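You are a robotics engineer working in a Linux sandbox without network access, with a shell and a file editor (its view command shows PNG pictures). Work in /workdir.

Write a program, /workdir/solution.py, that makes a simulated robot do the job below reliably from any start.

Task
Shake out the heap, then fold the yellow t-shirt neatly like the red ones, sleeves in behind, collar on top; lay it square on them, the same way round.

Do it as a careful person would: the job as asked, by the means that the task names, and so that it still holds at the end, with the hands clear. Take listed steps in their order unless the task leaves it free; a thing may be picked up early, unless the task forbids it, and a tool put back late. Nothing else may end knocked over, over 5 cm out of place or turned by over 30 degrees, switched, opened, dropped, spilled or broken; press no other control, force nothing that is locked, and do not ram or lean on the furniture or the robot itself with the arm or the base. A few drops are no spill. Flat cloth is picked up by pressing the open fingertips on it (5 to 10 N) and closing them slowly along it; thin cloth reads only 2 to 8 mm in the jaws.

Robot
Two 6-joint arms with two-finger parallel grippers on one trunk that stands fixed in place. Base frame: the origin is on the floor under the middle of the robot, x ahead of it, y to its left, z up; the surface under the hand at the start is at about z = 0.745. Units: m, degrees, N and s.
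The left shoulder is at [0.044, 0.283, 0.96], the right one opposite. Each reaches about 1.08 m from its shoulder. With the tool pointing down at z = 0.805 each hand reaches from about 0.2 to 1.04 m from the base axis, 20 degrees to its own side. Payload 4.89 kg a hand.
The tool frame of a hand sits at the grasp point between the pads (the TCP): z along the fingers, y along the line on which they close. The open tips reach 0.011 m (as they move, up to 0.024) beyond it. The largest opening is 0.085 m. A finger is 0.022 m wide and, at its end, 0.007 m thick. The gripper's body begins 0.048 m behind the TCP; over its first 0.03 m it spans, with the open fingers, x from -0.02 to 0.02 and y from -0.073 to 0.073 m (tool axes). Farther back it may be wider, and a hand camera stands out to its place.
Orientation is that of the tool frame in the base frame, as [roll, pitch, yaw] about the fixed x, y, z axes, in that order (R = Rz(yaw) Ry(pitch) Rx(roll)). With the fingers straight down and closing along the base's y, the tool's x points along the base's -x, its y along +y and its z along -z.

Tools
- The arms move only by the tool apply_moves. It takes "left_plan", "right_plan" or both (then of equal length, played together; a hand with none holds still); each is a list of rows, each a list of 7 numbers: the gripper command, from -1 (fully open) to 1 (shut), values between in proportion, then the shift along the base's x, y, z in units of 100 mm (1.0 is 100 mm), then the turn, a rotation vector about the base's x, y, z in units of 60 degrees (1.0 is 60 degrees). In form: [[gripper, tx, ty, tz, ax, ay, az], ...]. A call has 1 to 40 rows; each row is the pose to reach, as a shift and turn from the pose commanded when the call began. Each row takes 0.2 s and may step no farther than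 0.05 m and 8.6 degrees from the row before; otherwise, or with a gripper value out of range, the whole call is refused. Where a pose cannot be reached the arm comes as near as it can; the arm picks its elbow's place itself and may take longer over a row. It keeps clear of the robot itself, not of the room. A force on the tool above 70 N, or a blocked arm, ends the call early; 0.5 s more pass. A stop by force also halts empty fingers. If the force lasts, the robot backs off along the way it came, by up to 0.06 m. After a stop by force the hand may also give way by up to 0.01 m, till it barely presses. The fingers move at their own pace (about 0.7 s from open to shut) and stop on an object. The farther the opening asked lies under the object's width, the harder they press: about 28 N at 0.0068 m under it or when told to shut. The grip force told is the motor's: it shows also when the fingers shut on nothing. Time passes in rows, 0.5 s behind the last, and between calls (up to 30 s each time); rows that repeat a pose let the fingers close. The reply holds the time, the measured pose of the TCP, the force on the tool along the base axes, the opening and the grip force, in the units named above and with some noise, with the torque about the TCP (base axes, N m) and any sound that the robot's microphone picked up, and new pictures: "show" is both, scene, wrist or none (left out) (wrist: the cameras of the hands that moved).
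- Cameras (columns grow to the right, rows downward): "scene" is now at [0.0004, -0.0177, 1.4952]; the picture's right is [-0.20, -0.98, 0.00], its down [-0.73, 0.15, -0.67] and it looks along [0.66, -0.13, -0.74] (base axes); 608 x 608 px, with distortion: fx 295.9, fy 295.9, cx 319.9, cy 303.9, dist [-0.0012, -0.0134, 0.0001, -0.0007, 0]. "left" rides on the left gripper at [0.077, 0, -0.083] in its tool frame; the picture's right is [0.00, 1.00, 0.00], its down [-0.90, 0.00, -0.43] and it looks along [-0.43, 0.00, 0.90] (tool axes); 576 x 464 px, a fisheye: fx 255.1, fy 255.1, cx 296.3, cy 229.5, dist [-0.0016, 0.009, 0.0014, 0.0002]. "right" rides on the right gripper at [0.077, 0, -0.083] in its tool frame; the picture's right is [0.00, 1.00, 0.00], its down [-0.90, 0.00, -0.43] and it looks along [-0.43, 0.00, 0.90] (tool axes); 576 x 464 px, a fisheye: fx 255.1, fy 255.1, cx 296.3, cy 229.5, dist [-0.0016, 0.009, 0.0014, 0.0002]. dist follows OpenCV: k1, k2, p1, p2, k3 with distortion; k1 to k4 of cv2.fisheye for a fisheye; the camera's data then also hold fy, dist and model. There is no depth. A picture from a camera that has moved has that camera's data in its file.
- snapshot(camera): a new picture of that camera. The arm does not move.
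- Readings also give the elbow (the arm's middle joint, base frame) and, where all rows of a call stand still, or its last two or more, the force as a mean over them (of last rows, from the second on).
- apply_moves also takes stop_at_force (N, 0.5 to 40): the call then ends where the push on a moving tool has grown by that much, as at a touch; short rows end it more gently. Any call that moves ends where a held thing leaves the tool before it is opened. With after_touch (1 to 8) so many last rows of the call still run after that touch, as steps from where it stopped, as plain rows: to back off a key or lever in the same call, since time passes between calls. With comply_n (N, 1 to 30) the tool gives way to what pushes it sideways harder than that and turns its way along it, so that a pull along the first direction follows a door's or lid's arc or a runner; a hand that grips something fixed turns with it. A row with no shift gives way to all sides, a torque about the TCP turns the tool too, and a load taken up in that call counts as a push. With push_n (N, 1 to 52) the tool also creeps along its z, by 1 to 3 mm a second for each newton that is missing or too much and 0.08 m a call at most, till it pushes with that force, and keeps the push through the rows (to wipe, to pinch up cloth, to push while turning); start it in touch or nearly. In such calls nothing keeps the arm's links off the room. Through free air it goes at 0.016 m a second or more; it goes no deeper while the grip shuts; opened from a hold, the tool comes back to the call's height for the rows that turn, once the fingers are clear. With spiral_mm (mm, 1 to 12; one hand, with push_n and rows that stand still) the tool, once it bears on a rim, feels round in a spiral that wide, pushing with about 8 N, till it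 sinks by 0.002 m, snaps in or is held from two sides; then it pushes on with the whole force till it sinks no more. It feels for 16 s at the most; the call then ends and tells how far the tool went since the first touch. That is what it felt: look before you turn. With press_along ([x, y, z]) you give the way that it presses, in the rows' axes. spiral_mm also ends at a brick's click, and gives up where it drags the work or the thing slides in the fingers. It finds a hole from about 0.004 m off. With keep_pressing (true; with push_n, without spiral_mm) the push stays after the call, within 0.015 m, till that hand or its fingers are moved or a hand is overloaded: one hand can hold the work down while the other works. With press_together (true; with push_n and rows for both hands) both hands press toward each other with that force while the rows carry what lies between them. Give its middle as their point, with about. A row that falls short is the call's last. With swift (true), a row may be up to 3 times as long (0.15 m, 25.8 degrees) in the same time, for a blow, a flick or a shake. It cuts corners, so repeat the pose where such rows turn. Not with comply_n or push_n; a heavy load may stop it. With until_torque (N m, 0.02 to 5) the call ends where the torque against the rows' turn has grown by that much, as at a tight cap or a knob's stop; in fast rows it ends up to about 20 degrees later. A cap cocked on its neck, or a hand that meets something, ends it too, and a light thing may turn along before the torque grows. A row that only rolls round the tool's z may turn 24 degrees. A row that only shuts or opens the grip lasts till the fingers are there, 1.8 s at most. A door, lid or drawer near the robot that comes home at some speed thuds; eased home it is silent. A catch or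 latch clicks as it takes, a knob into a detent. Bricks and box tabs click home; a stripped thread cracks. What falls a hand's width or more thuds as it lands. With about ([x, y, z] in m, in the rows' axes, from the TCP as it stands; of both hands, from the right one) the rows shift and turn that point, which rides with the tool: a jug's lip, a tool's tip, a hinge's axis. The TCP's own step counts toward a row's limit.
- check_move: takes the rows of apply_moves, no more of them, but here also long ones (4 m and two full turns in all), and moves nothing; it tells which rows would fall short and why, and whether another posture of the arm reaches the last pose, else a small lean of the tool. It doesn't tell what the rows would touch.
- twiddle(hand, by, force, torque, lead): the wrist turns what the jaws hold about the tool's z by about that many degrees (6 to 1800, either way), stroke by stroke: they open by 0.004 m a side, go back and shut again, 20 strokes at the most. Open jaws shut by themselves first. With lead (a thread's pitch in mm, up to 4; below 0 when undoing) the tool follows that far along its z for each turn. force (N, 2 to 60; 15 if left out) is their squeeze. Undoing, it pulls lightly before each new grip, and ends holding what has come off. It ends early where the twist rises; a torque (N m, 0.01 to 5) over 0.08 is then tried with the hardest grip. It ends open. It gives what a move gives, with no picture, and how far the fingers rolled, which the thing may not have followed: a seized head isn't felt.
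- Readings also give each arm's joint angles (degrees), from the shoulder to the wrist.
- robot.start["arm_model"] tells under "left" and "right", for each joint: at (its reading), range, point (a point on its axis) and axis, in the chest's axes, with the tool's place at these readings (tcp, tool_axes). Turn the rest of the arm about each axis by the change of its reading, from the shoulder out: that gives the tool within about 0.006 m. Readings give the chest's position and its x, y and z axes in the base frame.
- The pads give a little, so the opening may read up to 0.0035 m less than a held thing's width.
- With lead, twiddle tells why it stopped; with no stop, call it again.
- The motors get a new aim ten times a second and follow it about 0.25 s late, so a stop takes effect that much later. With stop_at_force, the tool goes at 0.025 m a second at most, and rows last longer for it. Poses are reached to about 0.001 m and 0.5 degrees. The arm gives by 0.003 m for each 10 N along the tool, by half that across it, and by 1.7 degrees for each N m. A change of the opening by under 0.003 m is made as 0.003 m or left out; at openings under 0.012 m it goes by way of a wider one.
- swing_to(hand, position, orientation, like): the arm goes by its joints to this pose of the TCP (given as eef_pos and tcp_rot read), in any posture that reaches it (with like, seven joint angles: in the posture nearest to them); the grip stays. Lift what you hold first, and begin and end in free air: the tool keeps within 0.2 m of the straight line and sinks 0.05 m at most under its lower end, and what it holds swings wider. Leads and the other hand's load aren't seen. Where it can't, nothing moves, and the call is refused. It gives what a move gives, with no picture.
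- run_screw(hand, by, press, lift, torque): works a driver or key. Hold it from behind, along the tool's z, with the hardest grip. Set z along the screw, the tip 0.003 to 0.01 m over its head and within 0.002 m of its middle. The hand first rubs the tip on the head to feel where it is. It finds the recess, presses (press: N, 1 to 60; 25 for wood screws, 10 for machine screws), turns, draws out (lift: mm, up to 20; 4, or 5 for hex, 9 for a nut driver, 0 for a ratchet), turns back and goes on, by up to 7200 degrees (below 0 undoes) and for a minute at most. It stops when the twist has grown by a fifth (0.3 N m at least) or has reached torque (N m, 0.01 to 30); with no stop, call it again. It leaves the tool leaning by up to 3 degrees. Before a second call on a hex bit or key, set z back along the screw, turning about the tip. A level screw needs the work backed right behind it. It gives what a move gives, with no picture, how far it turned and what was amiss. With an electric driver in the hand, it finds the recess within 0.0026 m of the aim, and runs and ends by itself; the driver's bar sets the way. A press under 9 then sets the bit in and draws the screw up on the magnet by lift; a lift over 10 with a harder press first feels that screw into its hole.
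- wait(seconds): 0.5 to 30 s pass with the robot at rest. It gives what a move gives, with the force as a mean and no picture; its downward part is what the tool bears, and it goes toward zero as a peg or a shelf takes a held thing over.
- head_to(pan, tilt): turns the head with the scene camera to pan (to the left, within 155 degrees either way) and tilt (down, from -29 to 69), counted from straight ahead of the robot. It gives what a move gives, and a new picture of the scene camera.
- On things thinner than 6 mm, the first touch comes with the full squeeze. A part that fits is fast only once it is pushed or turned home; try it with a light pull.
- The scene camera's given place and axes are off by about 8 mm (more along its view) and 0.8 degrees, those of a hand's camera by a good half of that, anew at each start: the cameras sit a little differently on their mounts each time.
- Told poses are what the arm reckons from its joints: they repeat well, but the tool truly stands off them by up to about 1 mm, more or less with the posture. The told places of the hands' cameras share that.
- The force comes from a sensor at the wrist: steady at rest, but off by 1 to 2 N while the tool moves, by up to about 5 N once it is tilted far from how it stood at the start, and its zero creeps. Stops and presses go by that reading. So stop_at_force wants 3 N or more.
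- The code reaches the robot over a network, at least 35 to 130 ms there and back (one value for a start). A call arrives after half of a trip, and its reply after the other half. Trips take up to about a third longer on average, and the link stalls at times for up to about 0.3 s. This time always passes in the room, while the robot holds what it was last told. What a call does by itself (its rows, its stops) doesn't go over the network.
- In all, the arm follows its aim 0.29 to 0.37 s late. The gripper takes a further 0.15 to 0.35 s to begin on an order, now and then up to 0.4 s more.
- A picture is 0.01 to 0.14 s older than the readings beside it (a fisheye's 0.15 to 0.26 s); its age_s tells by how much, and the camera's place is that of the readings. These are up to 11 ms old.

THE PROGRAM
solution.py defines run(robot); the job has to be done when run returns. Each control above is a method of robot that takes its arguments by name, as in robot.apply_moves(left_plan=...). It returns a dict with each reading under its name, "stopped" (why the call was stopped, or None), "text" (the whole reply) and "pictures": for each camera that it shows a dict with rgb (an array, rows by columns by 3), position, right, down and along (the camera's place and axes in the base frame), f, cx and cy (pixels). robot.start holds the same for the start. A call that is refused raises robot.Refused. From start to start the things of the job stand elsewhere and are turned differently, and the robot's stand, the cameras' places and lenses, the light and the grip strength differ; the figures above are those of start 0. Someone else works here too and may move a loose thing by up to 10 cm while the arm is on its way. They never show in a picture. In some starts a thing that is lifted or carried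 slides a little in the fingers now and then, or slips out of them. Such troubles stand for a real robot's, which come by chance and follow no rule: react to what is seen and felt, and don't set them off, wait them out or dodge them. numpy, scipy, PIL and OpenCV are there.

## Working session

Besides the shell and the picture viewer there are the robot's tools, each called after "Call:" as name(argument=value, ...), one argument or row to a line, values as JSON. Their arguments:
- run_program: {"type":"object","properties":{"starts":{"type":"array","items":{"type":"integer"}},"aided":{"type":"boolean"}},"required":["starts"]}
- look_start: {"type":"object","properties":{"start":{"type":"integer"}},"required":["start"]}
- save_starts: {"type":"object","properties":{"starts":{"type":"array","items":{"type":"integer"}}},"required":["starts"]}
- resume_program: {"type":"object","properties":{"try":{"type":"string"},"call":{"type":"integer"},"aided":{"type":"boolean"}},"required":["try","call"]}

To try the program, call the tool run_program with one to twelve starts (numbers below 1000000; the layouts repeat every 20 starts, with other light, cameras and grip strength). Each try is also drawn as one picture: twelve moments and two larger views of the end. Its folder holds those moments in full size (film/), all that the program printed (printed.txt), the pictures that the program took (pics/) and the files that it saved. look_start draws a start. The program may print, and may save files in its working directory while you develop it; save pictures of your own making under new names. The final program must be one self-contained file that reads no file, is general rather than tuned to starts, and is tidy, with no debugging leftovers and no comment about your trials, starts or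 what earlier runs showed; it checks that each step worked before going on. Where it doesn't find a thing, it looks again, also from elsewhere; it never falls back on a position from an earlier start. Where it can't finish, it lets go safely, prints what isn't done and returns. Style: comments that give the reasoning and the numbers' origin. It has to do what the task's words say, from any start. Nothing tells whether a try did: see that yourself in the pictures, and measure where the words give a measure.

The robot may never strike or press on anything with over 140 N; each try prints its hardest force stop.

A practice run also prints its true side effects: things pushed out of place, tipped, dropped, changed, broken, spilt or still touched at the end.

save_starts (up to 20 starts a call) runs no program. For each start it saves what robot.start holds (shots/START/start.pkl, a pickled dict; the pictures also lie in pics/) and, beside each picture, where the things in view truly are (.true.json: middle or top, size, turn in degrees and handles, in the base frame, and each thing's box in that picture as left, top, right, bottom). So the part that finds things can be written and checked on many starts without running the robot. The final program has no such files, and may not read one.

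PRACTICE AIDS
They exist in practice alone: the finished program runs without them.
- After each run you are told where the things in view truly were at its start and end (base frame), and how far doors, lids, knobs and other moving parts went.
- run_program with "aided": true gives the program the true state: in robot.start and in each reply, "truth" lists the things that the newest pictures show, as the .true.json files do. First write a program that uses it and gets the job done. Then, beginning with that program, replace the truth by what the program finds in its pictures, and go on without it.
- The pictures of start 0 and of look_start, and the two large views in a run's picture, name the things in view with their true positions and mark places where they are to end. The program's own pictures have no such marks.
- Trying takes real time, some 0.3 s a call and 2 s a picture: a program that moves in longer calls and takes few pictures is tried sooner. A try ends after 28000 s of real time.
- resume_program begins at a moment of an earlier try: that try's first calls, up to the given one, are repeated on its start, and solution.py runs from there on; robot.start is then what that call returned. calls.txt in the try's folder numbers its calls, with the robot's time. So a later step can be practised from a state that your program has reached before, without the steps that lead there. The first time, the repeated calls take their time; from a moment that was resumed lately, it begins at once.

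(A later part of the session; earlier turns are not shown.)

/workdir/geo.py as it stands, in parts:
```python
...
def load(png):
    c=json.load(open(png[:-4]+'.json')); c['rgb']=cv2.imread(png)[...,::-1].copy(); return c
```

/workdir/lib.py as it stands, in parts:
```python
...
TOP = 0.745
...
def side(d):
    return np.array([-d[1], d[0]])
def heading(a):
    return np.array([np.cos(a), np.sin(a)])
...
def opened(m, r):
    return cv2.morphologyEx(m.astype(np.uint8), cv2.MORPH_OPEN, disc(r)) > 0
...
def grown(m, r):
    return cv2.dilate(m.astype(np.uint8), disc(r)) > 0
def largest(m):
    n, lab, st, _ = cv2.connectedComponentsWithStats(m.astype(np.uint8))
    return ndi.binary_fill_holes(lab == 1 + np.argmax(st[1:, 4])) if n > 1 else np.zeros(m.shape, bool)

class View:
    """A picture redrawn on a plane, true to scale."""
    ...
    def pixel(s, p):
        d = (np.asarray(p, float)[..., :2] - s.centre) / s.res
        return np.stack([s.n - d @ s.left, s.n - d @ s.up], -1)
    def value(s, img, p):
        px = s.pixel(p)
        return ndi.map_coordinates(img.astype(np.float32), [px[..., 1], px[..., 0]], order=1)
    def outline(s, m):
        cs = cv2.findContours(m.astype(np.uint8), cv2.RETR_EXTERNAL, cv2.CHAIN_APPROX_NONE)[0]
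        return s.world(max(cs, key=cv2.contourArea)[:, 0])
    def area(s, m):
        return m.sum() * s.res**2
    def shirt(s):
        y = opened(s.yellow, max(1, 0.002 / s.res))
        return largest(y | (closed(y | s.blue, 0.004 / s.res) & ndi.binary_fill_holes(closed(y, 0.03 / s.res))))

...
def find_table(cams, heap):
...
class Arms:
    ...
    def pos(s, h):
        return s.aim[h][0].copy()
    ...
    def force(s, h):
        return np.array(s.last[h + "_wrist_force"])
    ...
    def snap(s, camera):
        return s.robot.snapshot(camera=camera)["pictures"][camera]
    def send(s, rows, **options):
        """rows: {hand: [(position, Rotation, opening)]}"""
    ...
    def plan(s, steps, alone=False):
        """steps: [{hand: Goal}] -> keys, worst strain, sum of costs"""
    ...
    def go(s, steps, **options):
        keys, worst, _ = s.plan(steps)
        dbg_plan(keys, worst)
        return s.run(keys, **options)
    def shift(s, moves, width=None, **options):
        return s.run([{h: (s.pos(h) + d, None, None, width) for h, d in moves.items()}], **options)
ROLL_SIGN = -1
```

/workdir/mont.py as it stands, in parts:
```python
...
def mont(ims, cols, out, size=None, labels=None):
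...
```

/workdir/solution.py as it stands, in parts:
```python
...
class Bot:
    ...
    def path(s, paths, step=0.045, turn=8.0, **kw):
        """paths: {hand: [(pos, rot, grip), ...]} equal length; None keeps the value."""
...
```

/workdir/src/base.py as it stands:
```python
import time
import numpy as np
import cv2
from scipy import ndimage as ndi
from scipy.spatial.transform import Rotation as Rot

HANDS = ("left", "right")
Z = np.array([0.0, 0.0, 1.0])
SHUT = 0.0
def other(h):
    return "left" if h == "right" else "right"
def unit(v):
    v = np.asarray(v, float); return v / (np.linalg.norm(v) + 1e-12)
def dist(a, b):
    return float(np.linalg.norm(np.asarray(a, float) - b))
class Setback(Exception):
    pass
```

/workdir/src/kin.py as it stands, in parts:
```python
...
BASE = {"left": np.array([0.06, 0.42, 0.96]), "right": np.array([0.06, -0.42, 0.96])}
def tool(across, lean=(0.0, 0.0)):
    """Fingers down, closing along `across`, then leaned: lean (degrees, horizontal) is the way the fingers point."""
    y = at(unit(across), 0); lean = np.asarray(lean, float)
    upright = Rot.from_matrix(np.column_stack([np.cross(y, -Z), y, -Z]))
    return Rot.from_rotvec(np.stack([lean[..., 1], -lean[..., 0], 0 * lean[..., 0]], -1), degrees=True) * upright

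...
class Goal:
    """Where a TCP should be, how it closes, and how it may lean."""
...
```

```bash
cd /workdir; sed -i 's/^ROLL_SIGN = -1/ROLL_SIGN = 1/' src/move.py; cat > src/dbg.py <<'EOF'
import os, re
T0 = time.time()
START = int(re.findall(r"start(\d+)", os.getcwd())[-1]) if "start" in os.getcwd() else -1
LOG = open("log.txt", "w") if START >= 0 else None
NPIC = [0]
def note(*a):
    print(*[np.round(x, 3).tolist() if isinstance(x, (np.ndarray, float)) else x for x in a], file=LOG, flush=True)
def dbg_move(s, rows, short):
    L = s.last; s.calls = getattr(s, "calls", 0) + 1
    note("   mv t=%.1f r=%.0f" % (L["clock"], time.time() - T0), len(next(iter(rows.values()))), *[(h[0], L[h + "_eef_pos"], np.round(s.lean(h)).tolist(), L[h + "_wrist_force"], L[h + "_gripper_width"]) for h in rows], L["stopped"] or "", "SHORT" if short else "")
    if short and not L["stopped"]: note(L["text"])
def dbg_plan(keys, worst):
    if worst > 0.5: note("   strain", float(worst), [{h: (np.round(k[0], 2).tolist(), np.round(k[2]).tolist()) for h, k in key.items()} for key in keys])
def dbg_view(name, w, mask=None, pts=(), lines=()):
    im = w.rgb[..., ::-1].copy()
    if mask is not None: cv2.drawContours(im, cv2.findContours(mask.astype(np.uint8), cv2.RETR_LIST, 1)[0], -1, (255, 0, 255), 1)
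    for p in pts: cv2.circle(im, tuple(w.pixel(p).round().astype(int).tolist()), 3, (0, 0, 255), 1)
    for l in lines: cv2.polylines(im, [w.pixel(np.array(l)).round().astype(np.int32)], True, (255, 0, 0), 1)
    NPIC[0] += 1
    if LOG: cv2.imwrite("d%02d_%s.png" % (NPIC[0], name), im)
def dbg_truth(s, tag):
    for t in s.last.get("truth") or []:
        if "yellow" in t["name"]: note("TRUTH", tag, "open", t["lies_open"], "top", t["top_z"], t["own_corners"], t["neck"], "box", t["corners"])
EOF
cat > src/find.py <<'EOF'
def find_tip(w, m):
    """the part of the outline that stands out farthest from the bulk"""
    depth = ndi.distance_transform_edt(m)
    core = opened(m, 0.62 * depth.max())
    out, (r, c) = ndi.distance_transform_edt(~core, return_indices=True)
    out = out * m
    n, lab = cv2.connectedComponents((out > 0.45 * out.max()).astype(np.uint8))
    part = lab == 1 + np.argmax([(out[lab == k] ** 2).sum() for k in range(1, n)])
    d = unit((w.xy[part] - w.xy[r[part], c[part]]).mean(0))
    return end_of(w.xy[part], d), d

def end_of(P, d):
    a = P @ d; near = P[a > a.max() - 0.025]
    return d * a.max() + side(d) * (near @ side(d)).mean()

def fit_line(P):
    keep = np.ones(len(P), bool)
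    for tol in (0.012, 0.006, 0.004):
        c = P[keep].mean(0); d = np.linalg.svd(P[keep] - c, full_matrices=False)[2][0]
        e = np.abs((P - c) @ side(d)); keep = e < max(tol, np.median(e))
    return c, d

def meet(a, b):
    return a[0] + a[1] * ((b[0] - a[0]) @ side(b[1])) / (a[1] @ side(b[1]))

def find_hem(w, m):
    """two square corners with a straight edge of the hem's width between: (corner, corner, inward) or None"""
    P = w.outline(opened(m, 0.004 / w.res))
    poly = cv2.approxPolyDP(P.astype(np.float32), 0.016, True)[:, 0].astype(float)
    best, found = 0.0, None
    for i in range(len(poly)):
        for j in range(i):
            a, b = poly[i], poly[j]; L = dist(a, b)
            if not 0.29 < L < 0.39: continue
            d = (b - a) / L; n = side(d)
            if w.value(m, np.array([(a + b) / 2 + 0.05 * n]))[0] < 0.5: n = -n
            g = lambda xs, ys: w.value(m, a + xs[:, None, None] * d + ys[None, :, None] * n).mean()
            across, deep = np.linspace(0.02, L - 0.02, 20), np.linspace(0.02, 0.11, 8)
            q = min(g(across, deep), 1 - g(across, np.array([-0.022, -0.035])), 1 - g(np.array([-0.03]), deep), 1 - g(np.array([L + 0.03]), deep),
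                    g(across[:2], deep), g(across[-2:], deep))
            if q > max(best, 0.8):
                x, y = (P - a) @ d, (P - a) @ n
                hem = fit_line(P[(x > 0.03) & (x < L - 0.03) & (abs(y) < 0.03)])
                sides = [P[(abs(x - e) < 0.04) & (y > 0.02) & (y < 0.11)] for e in (0, L)]
                if min(map(len, sides)) < 10: continue
                best, found = q, (meet(hem, fit_line(sides[0])), meet(hem, fit_line(sides[1])), side(hem[1]) * np.sign(side(hem[1]) @ n))
    return found

class Frame:
    """origin, `up` toward the collar, and `left` of it"""
    def __init__(s, o, up):
        s.o, s.up = np.asarray(o, float), unit(up); s.left = side(s.up)
    def at(s, x, y):
        return s.o + x * s.left + y * s.up
    def xy(s, P):
        return np.stack([(P - s.o) @ s.left, (P - s.o) @ s.up], -1)

def find_pile(w):
    m = largest(opened(w.red | (w.blue & grown(w.red, 0.01 / w.res)), 0.004 / w.res))
    if not 0.035 < w.area(m) < 0.075: return None
    spot = w.blue & m
    if w.area(spot) < 0.001: return None
    P = w.outline(m); rough = unit(w.xy[m].mean(0) - w.xy[spot].mean(0))
    best = None
    for a in np.radians(np.arange(-30, 30.1, 0.5)) + np.arctan2(rough[1], rough[0]):
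        q = Frame([0, 0], heading(a)).xy(P); lo, hi = np.percentile(q, 3, axis=0), np.percentile(q, 97, axis=0)
        e = np.minimum(np.minimum(abs(q - lo), abs(q - hi)).min(1), 0.012).mean()
        if best is None or e < best[0]: best = (e, a, lo, hi)
    _, a, lo, hi = best
    F = Frame([0, 0], heading(a)); F = Frame(F.at(*(lo + hi) / 2), F.up); F.size = hi - lo
    return F
EOF
cat > src/job.py <<'EOF'
PINCH_Z, HOVER, PILE_TOP = 0.0235, 0.075, TOP + 0.041

class Grasp:
    def __init__(s, p, axis, opening, edges=(), tip=None, inner=None, z=TOP, press=6.0):
        s.p, s.axis, s.opening, s.edges, s.tip, s.inner, s.z, s.press = np.array(p, float), unit(axis), opening, edges, tip, inner, z, press

def facing(h, p, axis):
    """the closing direction along this axis that puts the camera on the arm's own side"""
    home = unit(BASE[h][:2] - p[:2]) + [0, 0.4 if h == "left" else -0.4]
    return unit(axis) * (1 if side(axis) @ home > 0 else -1)

class Job:
    def __init__(s, robot):
        s.robot, s.arms = robot, Arms(robot)

    def survey(s):
        cams = list(s.robot.start["pictures"].values())
        w = View(s.robot.start["pictures"]["scene"], [0.65, -0.1], 0.7, 0.004, TOP + 0.03)
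        heap = w.xy[w.shirt()].mean(0)
        s.T, q = find_table(cams, heap); s.arms.table = s.T
        note("table", s.T.o, np.degrees(s.T.angle), q)
        return heap

    def rise(s, hands, z):
        A = s.arms
        return [{h: Goal(at(A.pos(h), max(z, A.pos(h)[2])), A.across(h), None, A.lean(h)) for h in hands}] if any(A.pos(h)[2] < z - 0.02 for h in hands) else []

    def overview(s, centre=None, name="look", z=TOP + 0.003):
        A, T = s.arms, s.T
        c = T.at(0.25, 0.25) if centre is None else centre
        A.go(s.rise(HANDS, 0.86) + [{"left": Goal(at(T.at(0.2, -0.1), 1.1), -T.v, 0.085), "right": Goal(at(c, 1.14), -T.v, 0.085)}], show="wrist")
        w = View(A.last["pictures"]["right"], c, 0.42, 0.002, z, T.u); m = w.shirt()
        dbg_truth(A, name); dbg_view(name, w)
        return w, m

    def aim(s, g, cam):
        """correct a grasp from the hand's own close view"""
        w = View(cam, g.p, 0.09, 0.001, g.z + 0.004); m = opened(w.yellow, 2)
        p = g.p.copy()
        if g.tip is not None:
            d, inset = g.tip; q = w.xy - g.p
            near = largest(m & (abs(q @ side(d)) < 0.05) & (abs(q @ d - inset) < 0.045))
            if not near.any(): raise Setback("the cloth is not where it was")
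            p = end_of(w.xy[near], d) - inset * d
        for d, inset in g.edges:
            back = sum((-0.015 * e for e, _ in g.edges if e is not d), np.zeros(2))
            run = np.arange(-0.035, 0.04, 0.001) + inset
            line = w.value(m, g.p + back + run[:, None, None] * d + np.linspace(-0.008, 0.008, 7)[:, None] * side(d)).mean(1)
            if line[:5].mean() < 0.5 or line[-5:].mean() > 0.5:
                dbg_view("aimfail", w, m, [g.p]); raise Setback("the cloth is not where it was")
            p += d * (run[0] + 0.001 * line.sum() - inset)
        dbg_view("aim", w, m, [g.p, p]); note("  aim", p - g.p)
        return p

    def pinch(s, grasps):
        A = s.arms; hands = list(grasps)
        goal = lambda h, g: Goal(at(g.p, g.z + PINCH_Z), facing(h, g.p, g.axis), g.opening, level=True)
        (key,), worst, _ = A.plan([{h: goal(h, g) for h, g in grasps.items()}]); dbg_plan([key], worst)
        tips = {h: np.radians(np.linalg.norm(key[h][2])) for h in hands}
        tips = {h: PINCH_Z * np.cos(a) + 0.009 * np.sin(a) for h, a in tips.items()}
        above = {h: Goal(key[h][0] + HOVER * Z, key[h][1], grasps[h].opening, key[h][2], level=True) for h in hands}
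        keys = A.plan(s.rise(hands, TOP + 0.1) + [above])[0]
        A.run(keys, show="wrist")
        free = {h: A.force(h)[2] for h in hands}
        for h, g in grasps.items():
            g.p = s.aim(g, A.last["pictures"][h])
        A.run([{h: (at(g.p, g.z + tips[h] + dz), None, key[h][2], None) for h, g in grasps.items()} for dz in (0.03, 0.008, 0.0005)])
        for _ in range(3):
            miss = {h: grasps[h].press - (A.force(h)[2] - free[h]) for h in hands}
            if all(abs(e) < 3 for e in miss.values()): break
            A.shift({h: -Z * np.clip(e * 0.0004, -0.005, 0.003) for h, e in miss.items()})
        if V("anchor") and all(g.inner is not None for g in grasps.values()):
            p0 = {h: A.pos(h) for h in hands}; fr = (0.75, 0.5, 0.0)
            A.run([{h: (p0[h] + at(g.inner, 0) * g.opening / 2 * t, None, None, g.opening * f) for h, g in grasps.items()} for f, t in ((0.7, 0), (0.42, 0.15), (0, 0.4), (0, 0.6), (0, 0.8), (0, 0.9))])
        A.shift({h: 0 * Z for h in hands}, SHUT, show="wrist" if V("pics") else "none")
        for h in hands:
            A.holding[h] = A.last[h + "_gripper_width"] > 0.001
        if not all(A.holding[h] for h in hands):
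            raise Setback("a pinch caught no cloth")

    def release(s, hands, opening=0.03, then=None):
        A = s.arms
        for h in hands: A.holding[h] = False
        A.shift({h: 0 * Z for h in hands}, opening)

    def shake(s, hands, d, swing=0.05):
        A = s.arms
        moves = [swing * k * at(d, 0.4) for k in (1, 1, -1, -1, 1, 1, -1, -1, 0, 0, 0)]
        A.send({h: [(A.pos(h) + m, A.aim[h][1], SHUT) for m in moves] for h in hands}, swift=True)

    def pair(s, mid, along, gap, z, lean=(0, 0), dz=0.0, across=None):
        """goals for both hands, `gap` apart on a line along which the right hand lies"""
        A = s.arms; out = {}
        for h, k in (("left", -1), ("right", 1)):
            p = at(mid + k * along * gap / 2, z + (dz if k > 0 else 0))
            out[h] = Goal(p, A.across(h) if across is None else across[h], None, lean)
        return out

    def tauten(s, most):
        A = s.arms; d = A.pos("right") - A.pos("left"); more = (most - np.linalg.norm(d)) / 2
        A.shift({"left": -unit(d) * more, "right": unit(d) * more}, stop_at_force=3.5)
        if A.last["stopped"]: A.shift({"left": unit(d) * 0.005, "right": -unit(d) * 0.005})
        return dist(A.pos("right"), A.pos("left"))

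    def spread(s, gap, hang):
        A, T = s.arms, s.T
        across = {h: facing(h, A.pos(h), T.u) for h in HANDS}
        across = {h: A.across(h) for h in HANDS}
        g = lambda u, z, gap, dz=0: s.pair(T.at(u, 0.22), T.v, gap, z, dz=dz, across=across)
        A.go([g(0.27, TOP + 0.22, min(gap, dist(A.pos("left"), A.pos("right"))) - 0.04), g(0.3, TOP + hang + 0.06, gap - 0.05)])
        gap = s.tauten(gap + 0.03); note("gap", gap)
        s.shake(HANDS, T.u)
        A.go([g(0.39, TOP + hang + 0.02, gap), g(0.16, TOP + 0.13, gap), g(0.11, TOP + 0.055, gap, 0.03)])

    def unfold(s, heap):
        A, T = s.arms, s.T
        w, m = s.overview(heap + 0.1 * T.v - 0.03 * T.u, "heap", TOP + 0.02)
        tip, d = find_tip(w, m)
        s.pinch({"right": Grasp(tip - 0.018 * d, side(d), 0.05, tip=(d, 0.018), z=TOP + 0.002)})
        a = A.across("right")
        A.go([{"right": Goal(at(A.pos("right"), 0.9), a)}, {"right": Goal(at(T.at(0.25, 0.18), 1.1), a)}, {"right": Goal(at(T.at(0.25, 0.16), 1.34), a)}])
        s.shake(["right"], T.u, 0.04)
        look = Goal(at(T.at(0.25, 0.05), 0.95), facing("left", T.at(0.25, 0.05), T.u), 0.05)
        A.go([{"right": Goal(at(T.at(0.25, 0.10), 1.30), a)}, {"right": Goal(at(T.at(0.25, 0.44), 1.05), a)}])
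        A.go([{"left": look}], show="wrist")
        w = View(A.last["pictures"]["left"], T.at(0.25, 0.15), 0.22, 0.002, TOP + 0.004); m = w.shirt()
        tip = end_of(w.xy[m], -T.v); dbg_view("dangle", w, m, [tip]); dbg_truth(A, "dangle")
        s.pinch({"left": Grasp(tip + 0.016 * T.v, T.u, 0.045, tip=(-T.v, 0.016))})
        s.spread(0.51, 0.32)
        line = A.pos("left")[:2], A.pos("right")[:2]
        s.release(["left"])
        A.go(s.rise(["left"], 0.88) + [{"left": Goal(at(T.at(0.25, 0.12), 1.05), -T.v, 0.085)}], show="wrist")
        w = View(A.last["pictures"]["left"], T.at(0.25, 0.2), 0.36, 0.002, TOP + 0.004); m = w.shirt()
        P = w.xy[m]; out = (P - line[0]) @ T.u
        d = unit(T.u - 0.5 * T.v); far = P[out > out.max() - 0.06]
        tip = end_of(far, d); dbg_view("sleeve", w, m, [tip]); dbg_truth(A, "sleeve")
        s.pinch({"left": Grasp(tip - 0.02 * d, side(d), 0.045, tip=(d, 0.02))})
        s.spread(0.45, 0.36)
        s.release(HANDS)

    def lay_flat(s):
        A, T = s.arms, s.T
        w, m = s.overview(name="hem")
        hem = find_hem(w, m)
        if hem is None: raise Setback("no hem")
        a, b, n = hem
        if (b - a) @ T.v < 0: a, b = b, a
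        d = unit(b - a); op = V("hemopen"); ins = op / 2 - 0.003
        s.pinch({h: Grasp(c + ins * k * d + 0.012 * n, d, op, edges=[(-k * d, ins), (-n, 0.012)], inner=k * d) for h, c, k in (("left", a, 1), ("right", b, -1))})
        gap = dist(A.pos("left"), A.pos("right")) - (0 if V("anchor") else V("slack"))
        mid = (A.pos("left") + A.pos("right"))[:2] / 2
        across = {h: facing(h, T.at(0.4, 0.2), T.v) for h in HANDS}
        g = lambda u, z, lean=(0, 0): s.pair(T.at(u, 0.23), T.v, gap, z, lean, across=across)
        A.go([s.pair(mid + 0.02 * n, d, gap, TOP + 0.1), g(0.25, TOP + 0.3), g(0.22, TOP + 0.56)])
        s.shake(HANDS, T.u)
        A.go([g(0.0, TOP + 0.53)], show="scene")
        A.go([g(0.0, TOP + 0.50), g(0.44, TOP + 0.06), g(0.475, TOP + 0.030)])
        s.release(HANDS)

    def fit_flat(s, w, m):
        hem = find_hem(w, m)
        if hem is None: raise Setback("no hem")
        a, b, n = hem; F = Frame((a + b) / 2, n); P = w.outline(m); q = F.xy(P)
        sides = [fit_line(P[(k * q[:, 0] > 0.12) & (q[:, 1] > 0.04) & (q[:, 1] < 0.24)]) for k in (1, -1)]
        up = unit(sum(d * np.sign(d @ n) for _, d in sides))
        F = Frame(meet(((sides[0][0] + sides[1][0]) / 2, up), (a, unit(b - a))), up); q = F.xy(P)
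        F.length = q[:, 1].max(); F.width = abs((sides[0][0] - sides[1][0]) @ F.left)
        note("flat", F.o, F.up, F.length, F.width)
        return F

    def best(s, options, steps_of):
        scored = [(s.arms.plan(steps_of(o))[2], k) for k, o in enumerate(options)]
        note("  options", [round(float(c), 2) for c, _ in scored])
        return options[min(scored)[1]]

    def fold_side(s, F, k, w, m):
        A = s.arms; out = k * F.left
        q = F.xy(w.outline(m)); x, y = k * q[:, 0], q[:, 1]
        ys = F.length - V("sleeve_y"); xs = x[abs(y - ys) < 0.008].max()
        xh = np.median(x[(x > 0.1) & (y > 0.02) & (y < 0.05)])
        yh = np.median(y[(x > xh - 0.04) & (x < xh - 0.015) & (y < 0.03)]) + V("hem_y")
        op = V("open"); ins = op / 2 - 0.003
        spots = [Grasp(F.at(k * (xs - ins), ys), out, op, edges=[(out, ins)], inner=-out), Grasp(F.at(k * (xh - ins), yh), out, op, edges=[(out, ins)], inner=-out)]
        grasps = s.best([dict(zip(HANDS, spots)), dict(zip(HANDS, spots[::-1]))], lambda o: [{h: Goal(at(g.p, TOP + PINCH_Z), facing(h, g.p, g.axis), level=True) for h, g in o.items()}])
        s.pinch(grasps)
        line = V("half")
        root = {h: k * F.xy(g.p)[0] - op / 2 for h, g in grasps.items()}
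        steps = []
        for a in np.radians([30, 60, 90, 120, 150, 180]):
            step = {}
            for h, g in grasps.items():
                r = root[h] - line; t = a / np.pi
                x = line + r * np.cos(a) + V("roll") * t
                lean = V("lean") * t * t
                tipz = TOP + 0.002 + 0.012 * t + 0.8 * r * np.sin(a)
                p = at(F.at(k * x, F.xy(g.p)[1]), tipz) - PINCH_Z * tool(A.across(h), lean * out).apply(Z)
                step[h] = Goal(p, A.across(h), None, lean * out)
            steps.append(step)
        A.go(steps, step=0.03, show="both" if V("pics") else "none")
        s.release(HANDS, 0.02)
        if V("sweep"):
            A.shift({h: at(-out * V("sweep"), -0.002) for h in HANDS})

    def fit_strip(s, w, m, F):
        P = w.outline(m); q = F.xy(P); L = q[:, 1].max()
        sides = [fit_line(P[(k * q[:, 0] > 0.05) & (q[:, 1] > 0.03) & (q[:, 1] < L - 0.06)]) for k in (1, -1)]
        up = unit(sum(d * np.sign(d @ F.up) for _, d in sides))
        hem = fit_line(P[(abs(q[:, 0]) < 0.085) & (q[:, 1] < 0.04)])
        G = Frame(meet(((sides[0][0] + sides[1][0]) / 2, up), hem), up); q = G.xy(P)
        G.length = q[:, 1].max()
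        G.widths = np.array([np.ptp(q[abs(q[:, 1] - y) < 0.01, 0]) for y in np.linspace(0.025, G.length - 0.05, 6)])
        G.corners = [G.xy(meet(l, hem)) for l in sides]
        note("strip", G.o, G.up, G.length, G.widths)
        return G

    def fold_half(s, G, w, m):
        A = s.arms; q = G.xy(w.outline(m)); op = V("open2"); spots = []
        for k in (1, -1):
            x, y = k * q[:, 0], q[:, 1]; out = k * G.left
            xh = np.median(x[(x > 0.05) & (y > 0.015) & (y < 0.04)]); yh = np.median(y[(x > xh - 0.04) & (x < xh - 0.015) & (y < 0.03)])
            ix, iy = (0.016, op / 2 - 0.003) if V("endgrip") else (op / 2 - 0.003, 0.013)
            spots.append(Grasp(G.at(k * (xh - ix), yh + iy), G.up if V("endgrip") else out, op, edges=[(out, ix), (-G.up, iy)], inner=G.up if V("endgrip") else -out, z=TOP + 0.002))
        grasps = s.best([dict(zip(HANDS, spots)), dict(zip(HANDS, spots[::-1]))], lambda o: [{h: Goal(at(g.p, TOP + PINCH_Z), facing(h, g.p, g.axis), level=True) for h, g in o.items()}])
        s.pinch(grasps)
        y0 = op - 0.003 if V("endgrip") else 0.02
        y1 = G.length - V("short") - y0; r = (y1 - y0) / 2
        steps = []
        for a in np.radians([20, 45, 70, 90, 110, 135, 160, 180]):
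            step = {}
            for h, g in grasps.items():
                t = a / np.pi; lean = -V("lean2") * t * G.up
                x = G.xy(g.p)[0]; x -= np.sign(x) * (0 if V("endgrip") else op / 2 - 0.004)
                p = at(G.at(x, y0 + r * (1 - np.cos(a))), TOP + 0.004 + 0.024 * t + 0.6 * r * np.sin(a)) - PINCH_Z * tool(A.across(h), lean).apply(Z)
                step[h] = Goal(p, A.across(h), None, lean)
            steps.append(step)
        A.go(steps, step=0.035, show="both" if V("pics") else "none")
        s.release(HANDS, 0.025)
        A.shift({h: at(G.up * 0.04, 0.002) for h in HANDS})

    def fit_packet(s, w, m, up):
        P = w.outline(m); best = None
        for a in np.radians(np.arange(-25, 25.1, 0.5)) + np.arctan2(up[1], up[0]):
            q = Frame([0, 0], heading(a)).xy(P); lo, hi = np.percentile(q, 8, axis=0), np.percentile(q, 92, axis=0)
            e = np.minimum(np.minimum(abs(q - lo), abs(q - hi)).min(1), 0.012).mean()
            if best is None or e < best[0]: best = (e, a, lo, hi, q.min(0), q.max(0))
        _, a, lo, hi, least, most = best
        F = Frame([0, 0], heading(a)); F = Frame(F.at(*(lo + hi) / 2), F.up); F.size = hi - lo; F.out = np.r_[lo - least, most - hi]
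        note("packet", F.o, np.degrees(a), F.size, "out", F.out)
        return F

    def look_pile(s, centre, name):
        A, T = s.arms, s.T
        A.go(s.rise(["right"], 0.9) + [{"right": Goal(at(centre + 0.04 * T.u, 1.08), -T.v, 0.085)}], show="wrist")
        w = View(A.last["pictures"]["right"], centre, 0.25, 0.001, PILE_TOP - 0.006, T.u); dbg_truth(A, name); dbg_view(name, w)
        return w

    def carry(s, K, P):
        A = s.arms; op = V("open3"); ins = op / 2 - 0.004
        g = Grasp(K.at(0, -K.size[1] / 2 + ins), K.up, op, edges=[(-K.up, ins)], inner=K.up, z=TOP + 0.002)
        s.pinch({"right": g})
        L = K.size[1]; a0 = A.across("right"); a1 = facing("right", P.o, P.up)
        a1 = -P.up * np.sign(a0 @ K.up)
        hang = L - op + 0.024
        G = lambda p, z, a, lean=(0, 0): {"right": Goal(at(p, z), a, None, lean)}
        A.go([G(g.p + 0.03 * K.up, TOP + 0.09, a0), G(g.p + 0.14 * K.up, TOP + hang - 0.02, a0), G(g.p + 0.17 * K.up, PILE_TOP + hang + 0.04, a0),
              G(P.at(0, 0.13), PILE_TOP + hang + 0.04, a1)], step=0.03, show="both")
        end = -P.size[1] / 2 + V("back"); lean = V("lean3") * P.up
        A.go([G(P.at(0, 0.13), PILE_TOP + hang, a1), G(P.at(0, end + 0.06), PILE_TOP + 0.08, a1, lean * 0.7), G(P.at(0, end), PILE_TOP + 0.035, a1, lean)], step=0.025, show="both")
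        s.release(["right"], 0.03)
        A.shift({"right": at(-P.up * 0.05, 0.02)})

    def run(s):
        heap = s.survey()
        s.unfold(heap)
        s.lay_flat()
        w, m = s.overview(name="flat"); F = s.fit_flat(w, m)
        first = 1 if F.left @ s.T.v > 0 else -1
        s.fold_side(F, first, w, m)
        w, m = s.overview(name="side1")
        s.fold_side(F, -first, w, m)
        w, m = s.overview(name="side2"); G = s.fit_strip(w, m, F)
        s.fold_half(G, w, m)
        w, m = s.overview(G.at(0, G.length * 0.75) + 0.03 * s.T.u, name="half", z=TOP + 0.01); K = s.fit_packet(w, m, G.up)
        P = find_pile(View(w.cam, s.T.at(0.25, 0.62), 0.3, 0.002, PILE_TOP - 0.006))
        P = find_pile(s.look_pile(P.o, "pile")); note("pile", P.o, P.up, P.size)
        s.carry(K, P)
        w = s.look_pile(P.o, "end"); s.fit_packet(w, w.shirt(), P.up)

def run(robot):
    job = Job(robot)
    try:
        job.run()
    except Setback as e:
        print("setback:", e); note("SETBACK", e); job.arms.snap("scene")
EOF
cat > src/var.py <<'EOF'
DEF = dict(anchor=0, pics=1, hemopen=0.035, slack=0.015, sleeve_y=0.115, hem_y=0.02, open=0.035, half=0.102, roll=0.006, lean=0, sweep=0.04, open2=0.035, endgrip=0, short=0.015, lean2=45, open3=0.04, back=0.025, lean3=45)
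VARS = {
 25: dict(), 27: dict(anchor=1), 26: dict(lean=45, sweep=0.03, endgrip=1), 20: dict(anchor=1, lean=45, sweep=0.03, endgrip=1),
 31: dict(open=0.025, hemopen=0.025, open2=0.025, open3=0.03, lean=30, slack=0.01), 33: dict(endgrip=1, lean2=30, open3=0.05), 34: dict(lean=45, sweep=0, lean2=60), 39: dict(anchor=1, lean=30, open=0.03, endgrip=1),
 22: dict(lean=30), 24: dict(lean=30, endgrip=1), 36: dict(), 35: dict(),
}
def V(k):
    return VARS.get(START, {}).get(k, DEF[k])
EOF
cat > build.sh <<'EOF'
cd /workdir; cat src/base.py src/dbg.py src/var.py src/see.py src/find.py src/kin.py src/move.py src/job.py > solution.py; cp solution.py lib.py; python3 -c "import lib"
EOF
sh build.sh; cat > /tmp/t.py <<'EOF'
import sys; sys.path.insert(0,'/workdir')
from lib import *; import pickle, geo; from mont import mont
def L(f):
    c=geo.load(f); return {k:(np.array(v) if isinstance(v,list) else v) for k,v in c.items()}
O=[]
for i in (0,4,5,8,10,12,13,14):
    c=L(f'shots/{i}/pics/000_right.png'); w=View(c,[0.6,0],0.5,0.002,TOP+0.02); m=w.shirt(); tip,d=find_tip(w,m)
    w2=View(c,w.xy[m].mean(0),0.2,0.002,TOP+0.02); im=w2.rgb[...,::-1].copy(); cv2.line(im,*[tuple(w2.pixel(p).astype(int).tolist()) for p in (tip,tip+d*.03)],(0,0,255),2); O.append(im)
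    P=find_pile(View(c,[0.5,-0.45],0.45,0.002,0.78))
    if P: print(i,P.o.round(3),np.degrees(np.arctan2(P.up[1],P.up[0])).round(1)-90,P.size.round(3))
mont(O,8,'v/a.jpg')
for f in ('runs/006_start5/pics/042_right.png','runs/006_start5/pics/042_left.png','runs/006_start5/pics/033_scene.png','runs/005_start5/pics/015_scene.png'):
    w=View(L(f),[0.55,-0.07],0.42,0.002,TOP+0.003); print(find_hem(w,w.shirt()))
EOF
python3 /tmp/t.py
```

```text
0 [ 0.541 -0.489] -98.0 [0.218 0.227]
4 [ 0.478 -0.562] -114.1 [0.221 0.228]
5 [ 0.554 -0.427] -72.6 [0.214 0.227]
8 [ 0.459 -0.496] -77.3 [0.229 0.232]
10 [ 0.425 -0.212] -105.1 [0.215 0.231]
13 [ 0.427 -0.52 ] -99.5 [0.217 0.228]
14 [ 0.611 -0.355] -70.7 [0.223 0.228]
(array([0.79070654, 0.10574239]), array([ 0.80205514, -0.2252386 ]), array([-0.99941269, -0.03426764]))
(array([ 0.80757532, -0.23341202]), array([0.80481038, 0.11119093]), array([-0.99996781, -0.00802328]))
(array([0.64755384, 0.1100412 ]), array([ 0.65406635, -0.241784  ]), array([-0.99982872, -0.01850745]))
None
```

View /workdir/v/a.jpg

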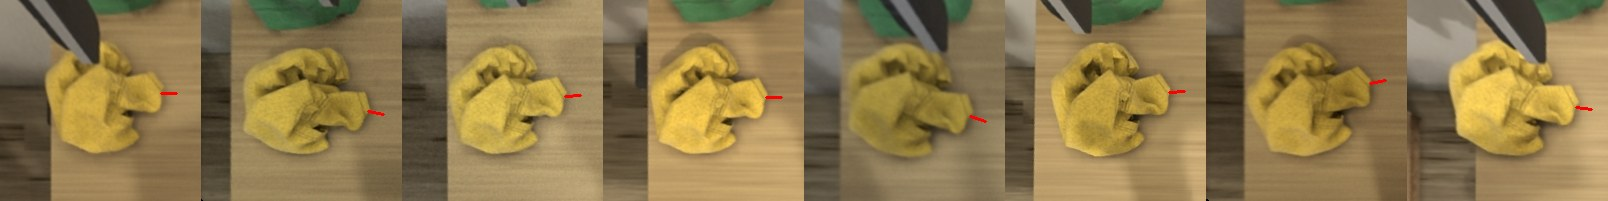

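```bash
cd /workdir && ls && cat build.sh && wc -l src/*.py && cat src/base.py src/dbg.py src/var.py
```

```text
build.sh
e.py
geo.py
lib.py
mont.py
pics
runs
shots
solution.py
src
start0
v
cd /workdir; cat src/base.py src/dbg.py src/var.py src/see.py src/find.py src/kin.py src/move.py src/job.py > solution.py; cp solution.py lib.py; python3 -c "import lib"
   17 src/base.py
   23 src/dbg.py
   71 src/find.py
  294 src/job.py
   76 src/kin.py
   83 src/move.py
  114 src/see.py
    8 src/var.py
  686 total
import time
import numpy as np
import cv2
from scipy import ndimage as ndi
from scipy.spatial.transform import Rotation as Rot

HANDS = ("left", "right")
Z = np.array([0.0, 0.0, 1.0])
SHUT = 0.0
def other(h):
    return "left" if h == "right" else "right"
def unit(v):
    v = np.asarray(v, float); return v / (np.linalg.norm(v) + 1e-12)
def dist(a, b):
    return float(np.linalg.norm(np.asarray(a, float) - b))
class Setback(Exception):
    pass
import os, re
T0 = time.time()
START = int(re.findall(r"start(\d+)", os.getcwd())[-1]) if "start" in os.getcwd() else -1
LOG = open("log.txt", "w") if START >= 0 else None
NPIC = [0]
def note(*a):
    print(*[np.round(x, 3).tolist() if isinstance(x, (np.ndarray, float)) else x for x in a], file=LOG, flush=True)
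def dbg_move(s, rows, short):
    L = s.last; s.calls = getattr(s, "calls", 0) + 1
    note("   mv t=%.1f r=%.0f" % (L["clock"], time.time() - T0), len(next(iter(rows.values()))), *[(h[0], L[h + "_eef_pos"], np.round(s.lean(h)).tolist(), L[h + "_wrist_force"], L[h + "_gripper_width"]) for h in rows], L["stopped"] or "", "SHORT" if short else "")
    if short and not L["stopped"]: note(L["text"])
def dbg_plan(keys, worst):
    if worst > 0.5: note("   strain", float(worst), [{h: (np.round(k[0], 2).tolist(), np.round(k[2]).tolist()) for h, k in key.items()} for key in keys])
def dbg_view(name, w, mask=None, pts=(), lines=()):
    im = w.rgb[..., ::-1].copy()
    if mask is not None: cv2.drawContours(im, cv2.findContours(mask.astype(np.uint8), cv2.RETR_LIST, 1)[0], -1, (255, 0, 255), 1)
    for p in pts: cv2.circle(im, tuple(w.pixel(p).round().astype(int).tolist()), 3, (0, 0, 255), 1)
    for l in lines: cv2.polylines(im, [w.pixel(np.array(l)).round().astype(np.int32)], True, (255, 0, 0), 1)
    NPIC[0] += 1
    if LOG: cv2.imwrite("d%02d_%s.png" % (NPIC[0], name), im)
def dbg_truth(s, tag):
    for t in s.last.get("truth") or []:
        if "yellow" in t["name"]: note("TRUTH", tag, "open", t["lies_open"], "top", t["top_z"], t["own_corners"], t["neck"], "box", t["corners"])
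DEF = dict(anchor=0, pics=1, hemopen=0.035, slack=0.015, sleeve_y=0.115, hem_y=0.02, open=0.035, half=0.102, roll=0.006, lean=0, sweep=0.04, open2=0.035, endgrip=0, short=0.015, lean2=45, open3=0.04, back=0.025, lean3=45)
VARS = {
 25: dict(), 27: dict(anchor=1), 26: dict(lean=45, sweep=0.03, endgrip=1), 20: dict(anchor=1, lean=45, sweep=0.03, endgrip=1),
 31: dict(open=0.025, hemopen=0.025, open2=0.025, open3=0.03, lean=30, slack=0.01), 33: dict(endgrip=1, lean2=30, open3=0.05), 34: dict(lean=45, sweep=0, lean2=60), 39: dict(anchor=1, lean=30, open=0.03, endgrip=1),
 22: dict(lean=30), 24: dict(lean=30, endgrip=1), 36: dict(), 35: dict(),
}
def V(k):
    return VARS.get(START, {}).get(k, DEF[k])
```

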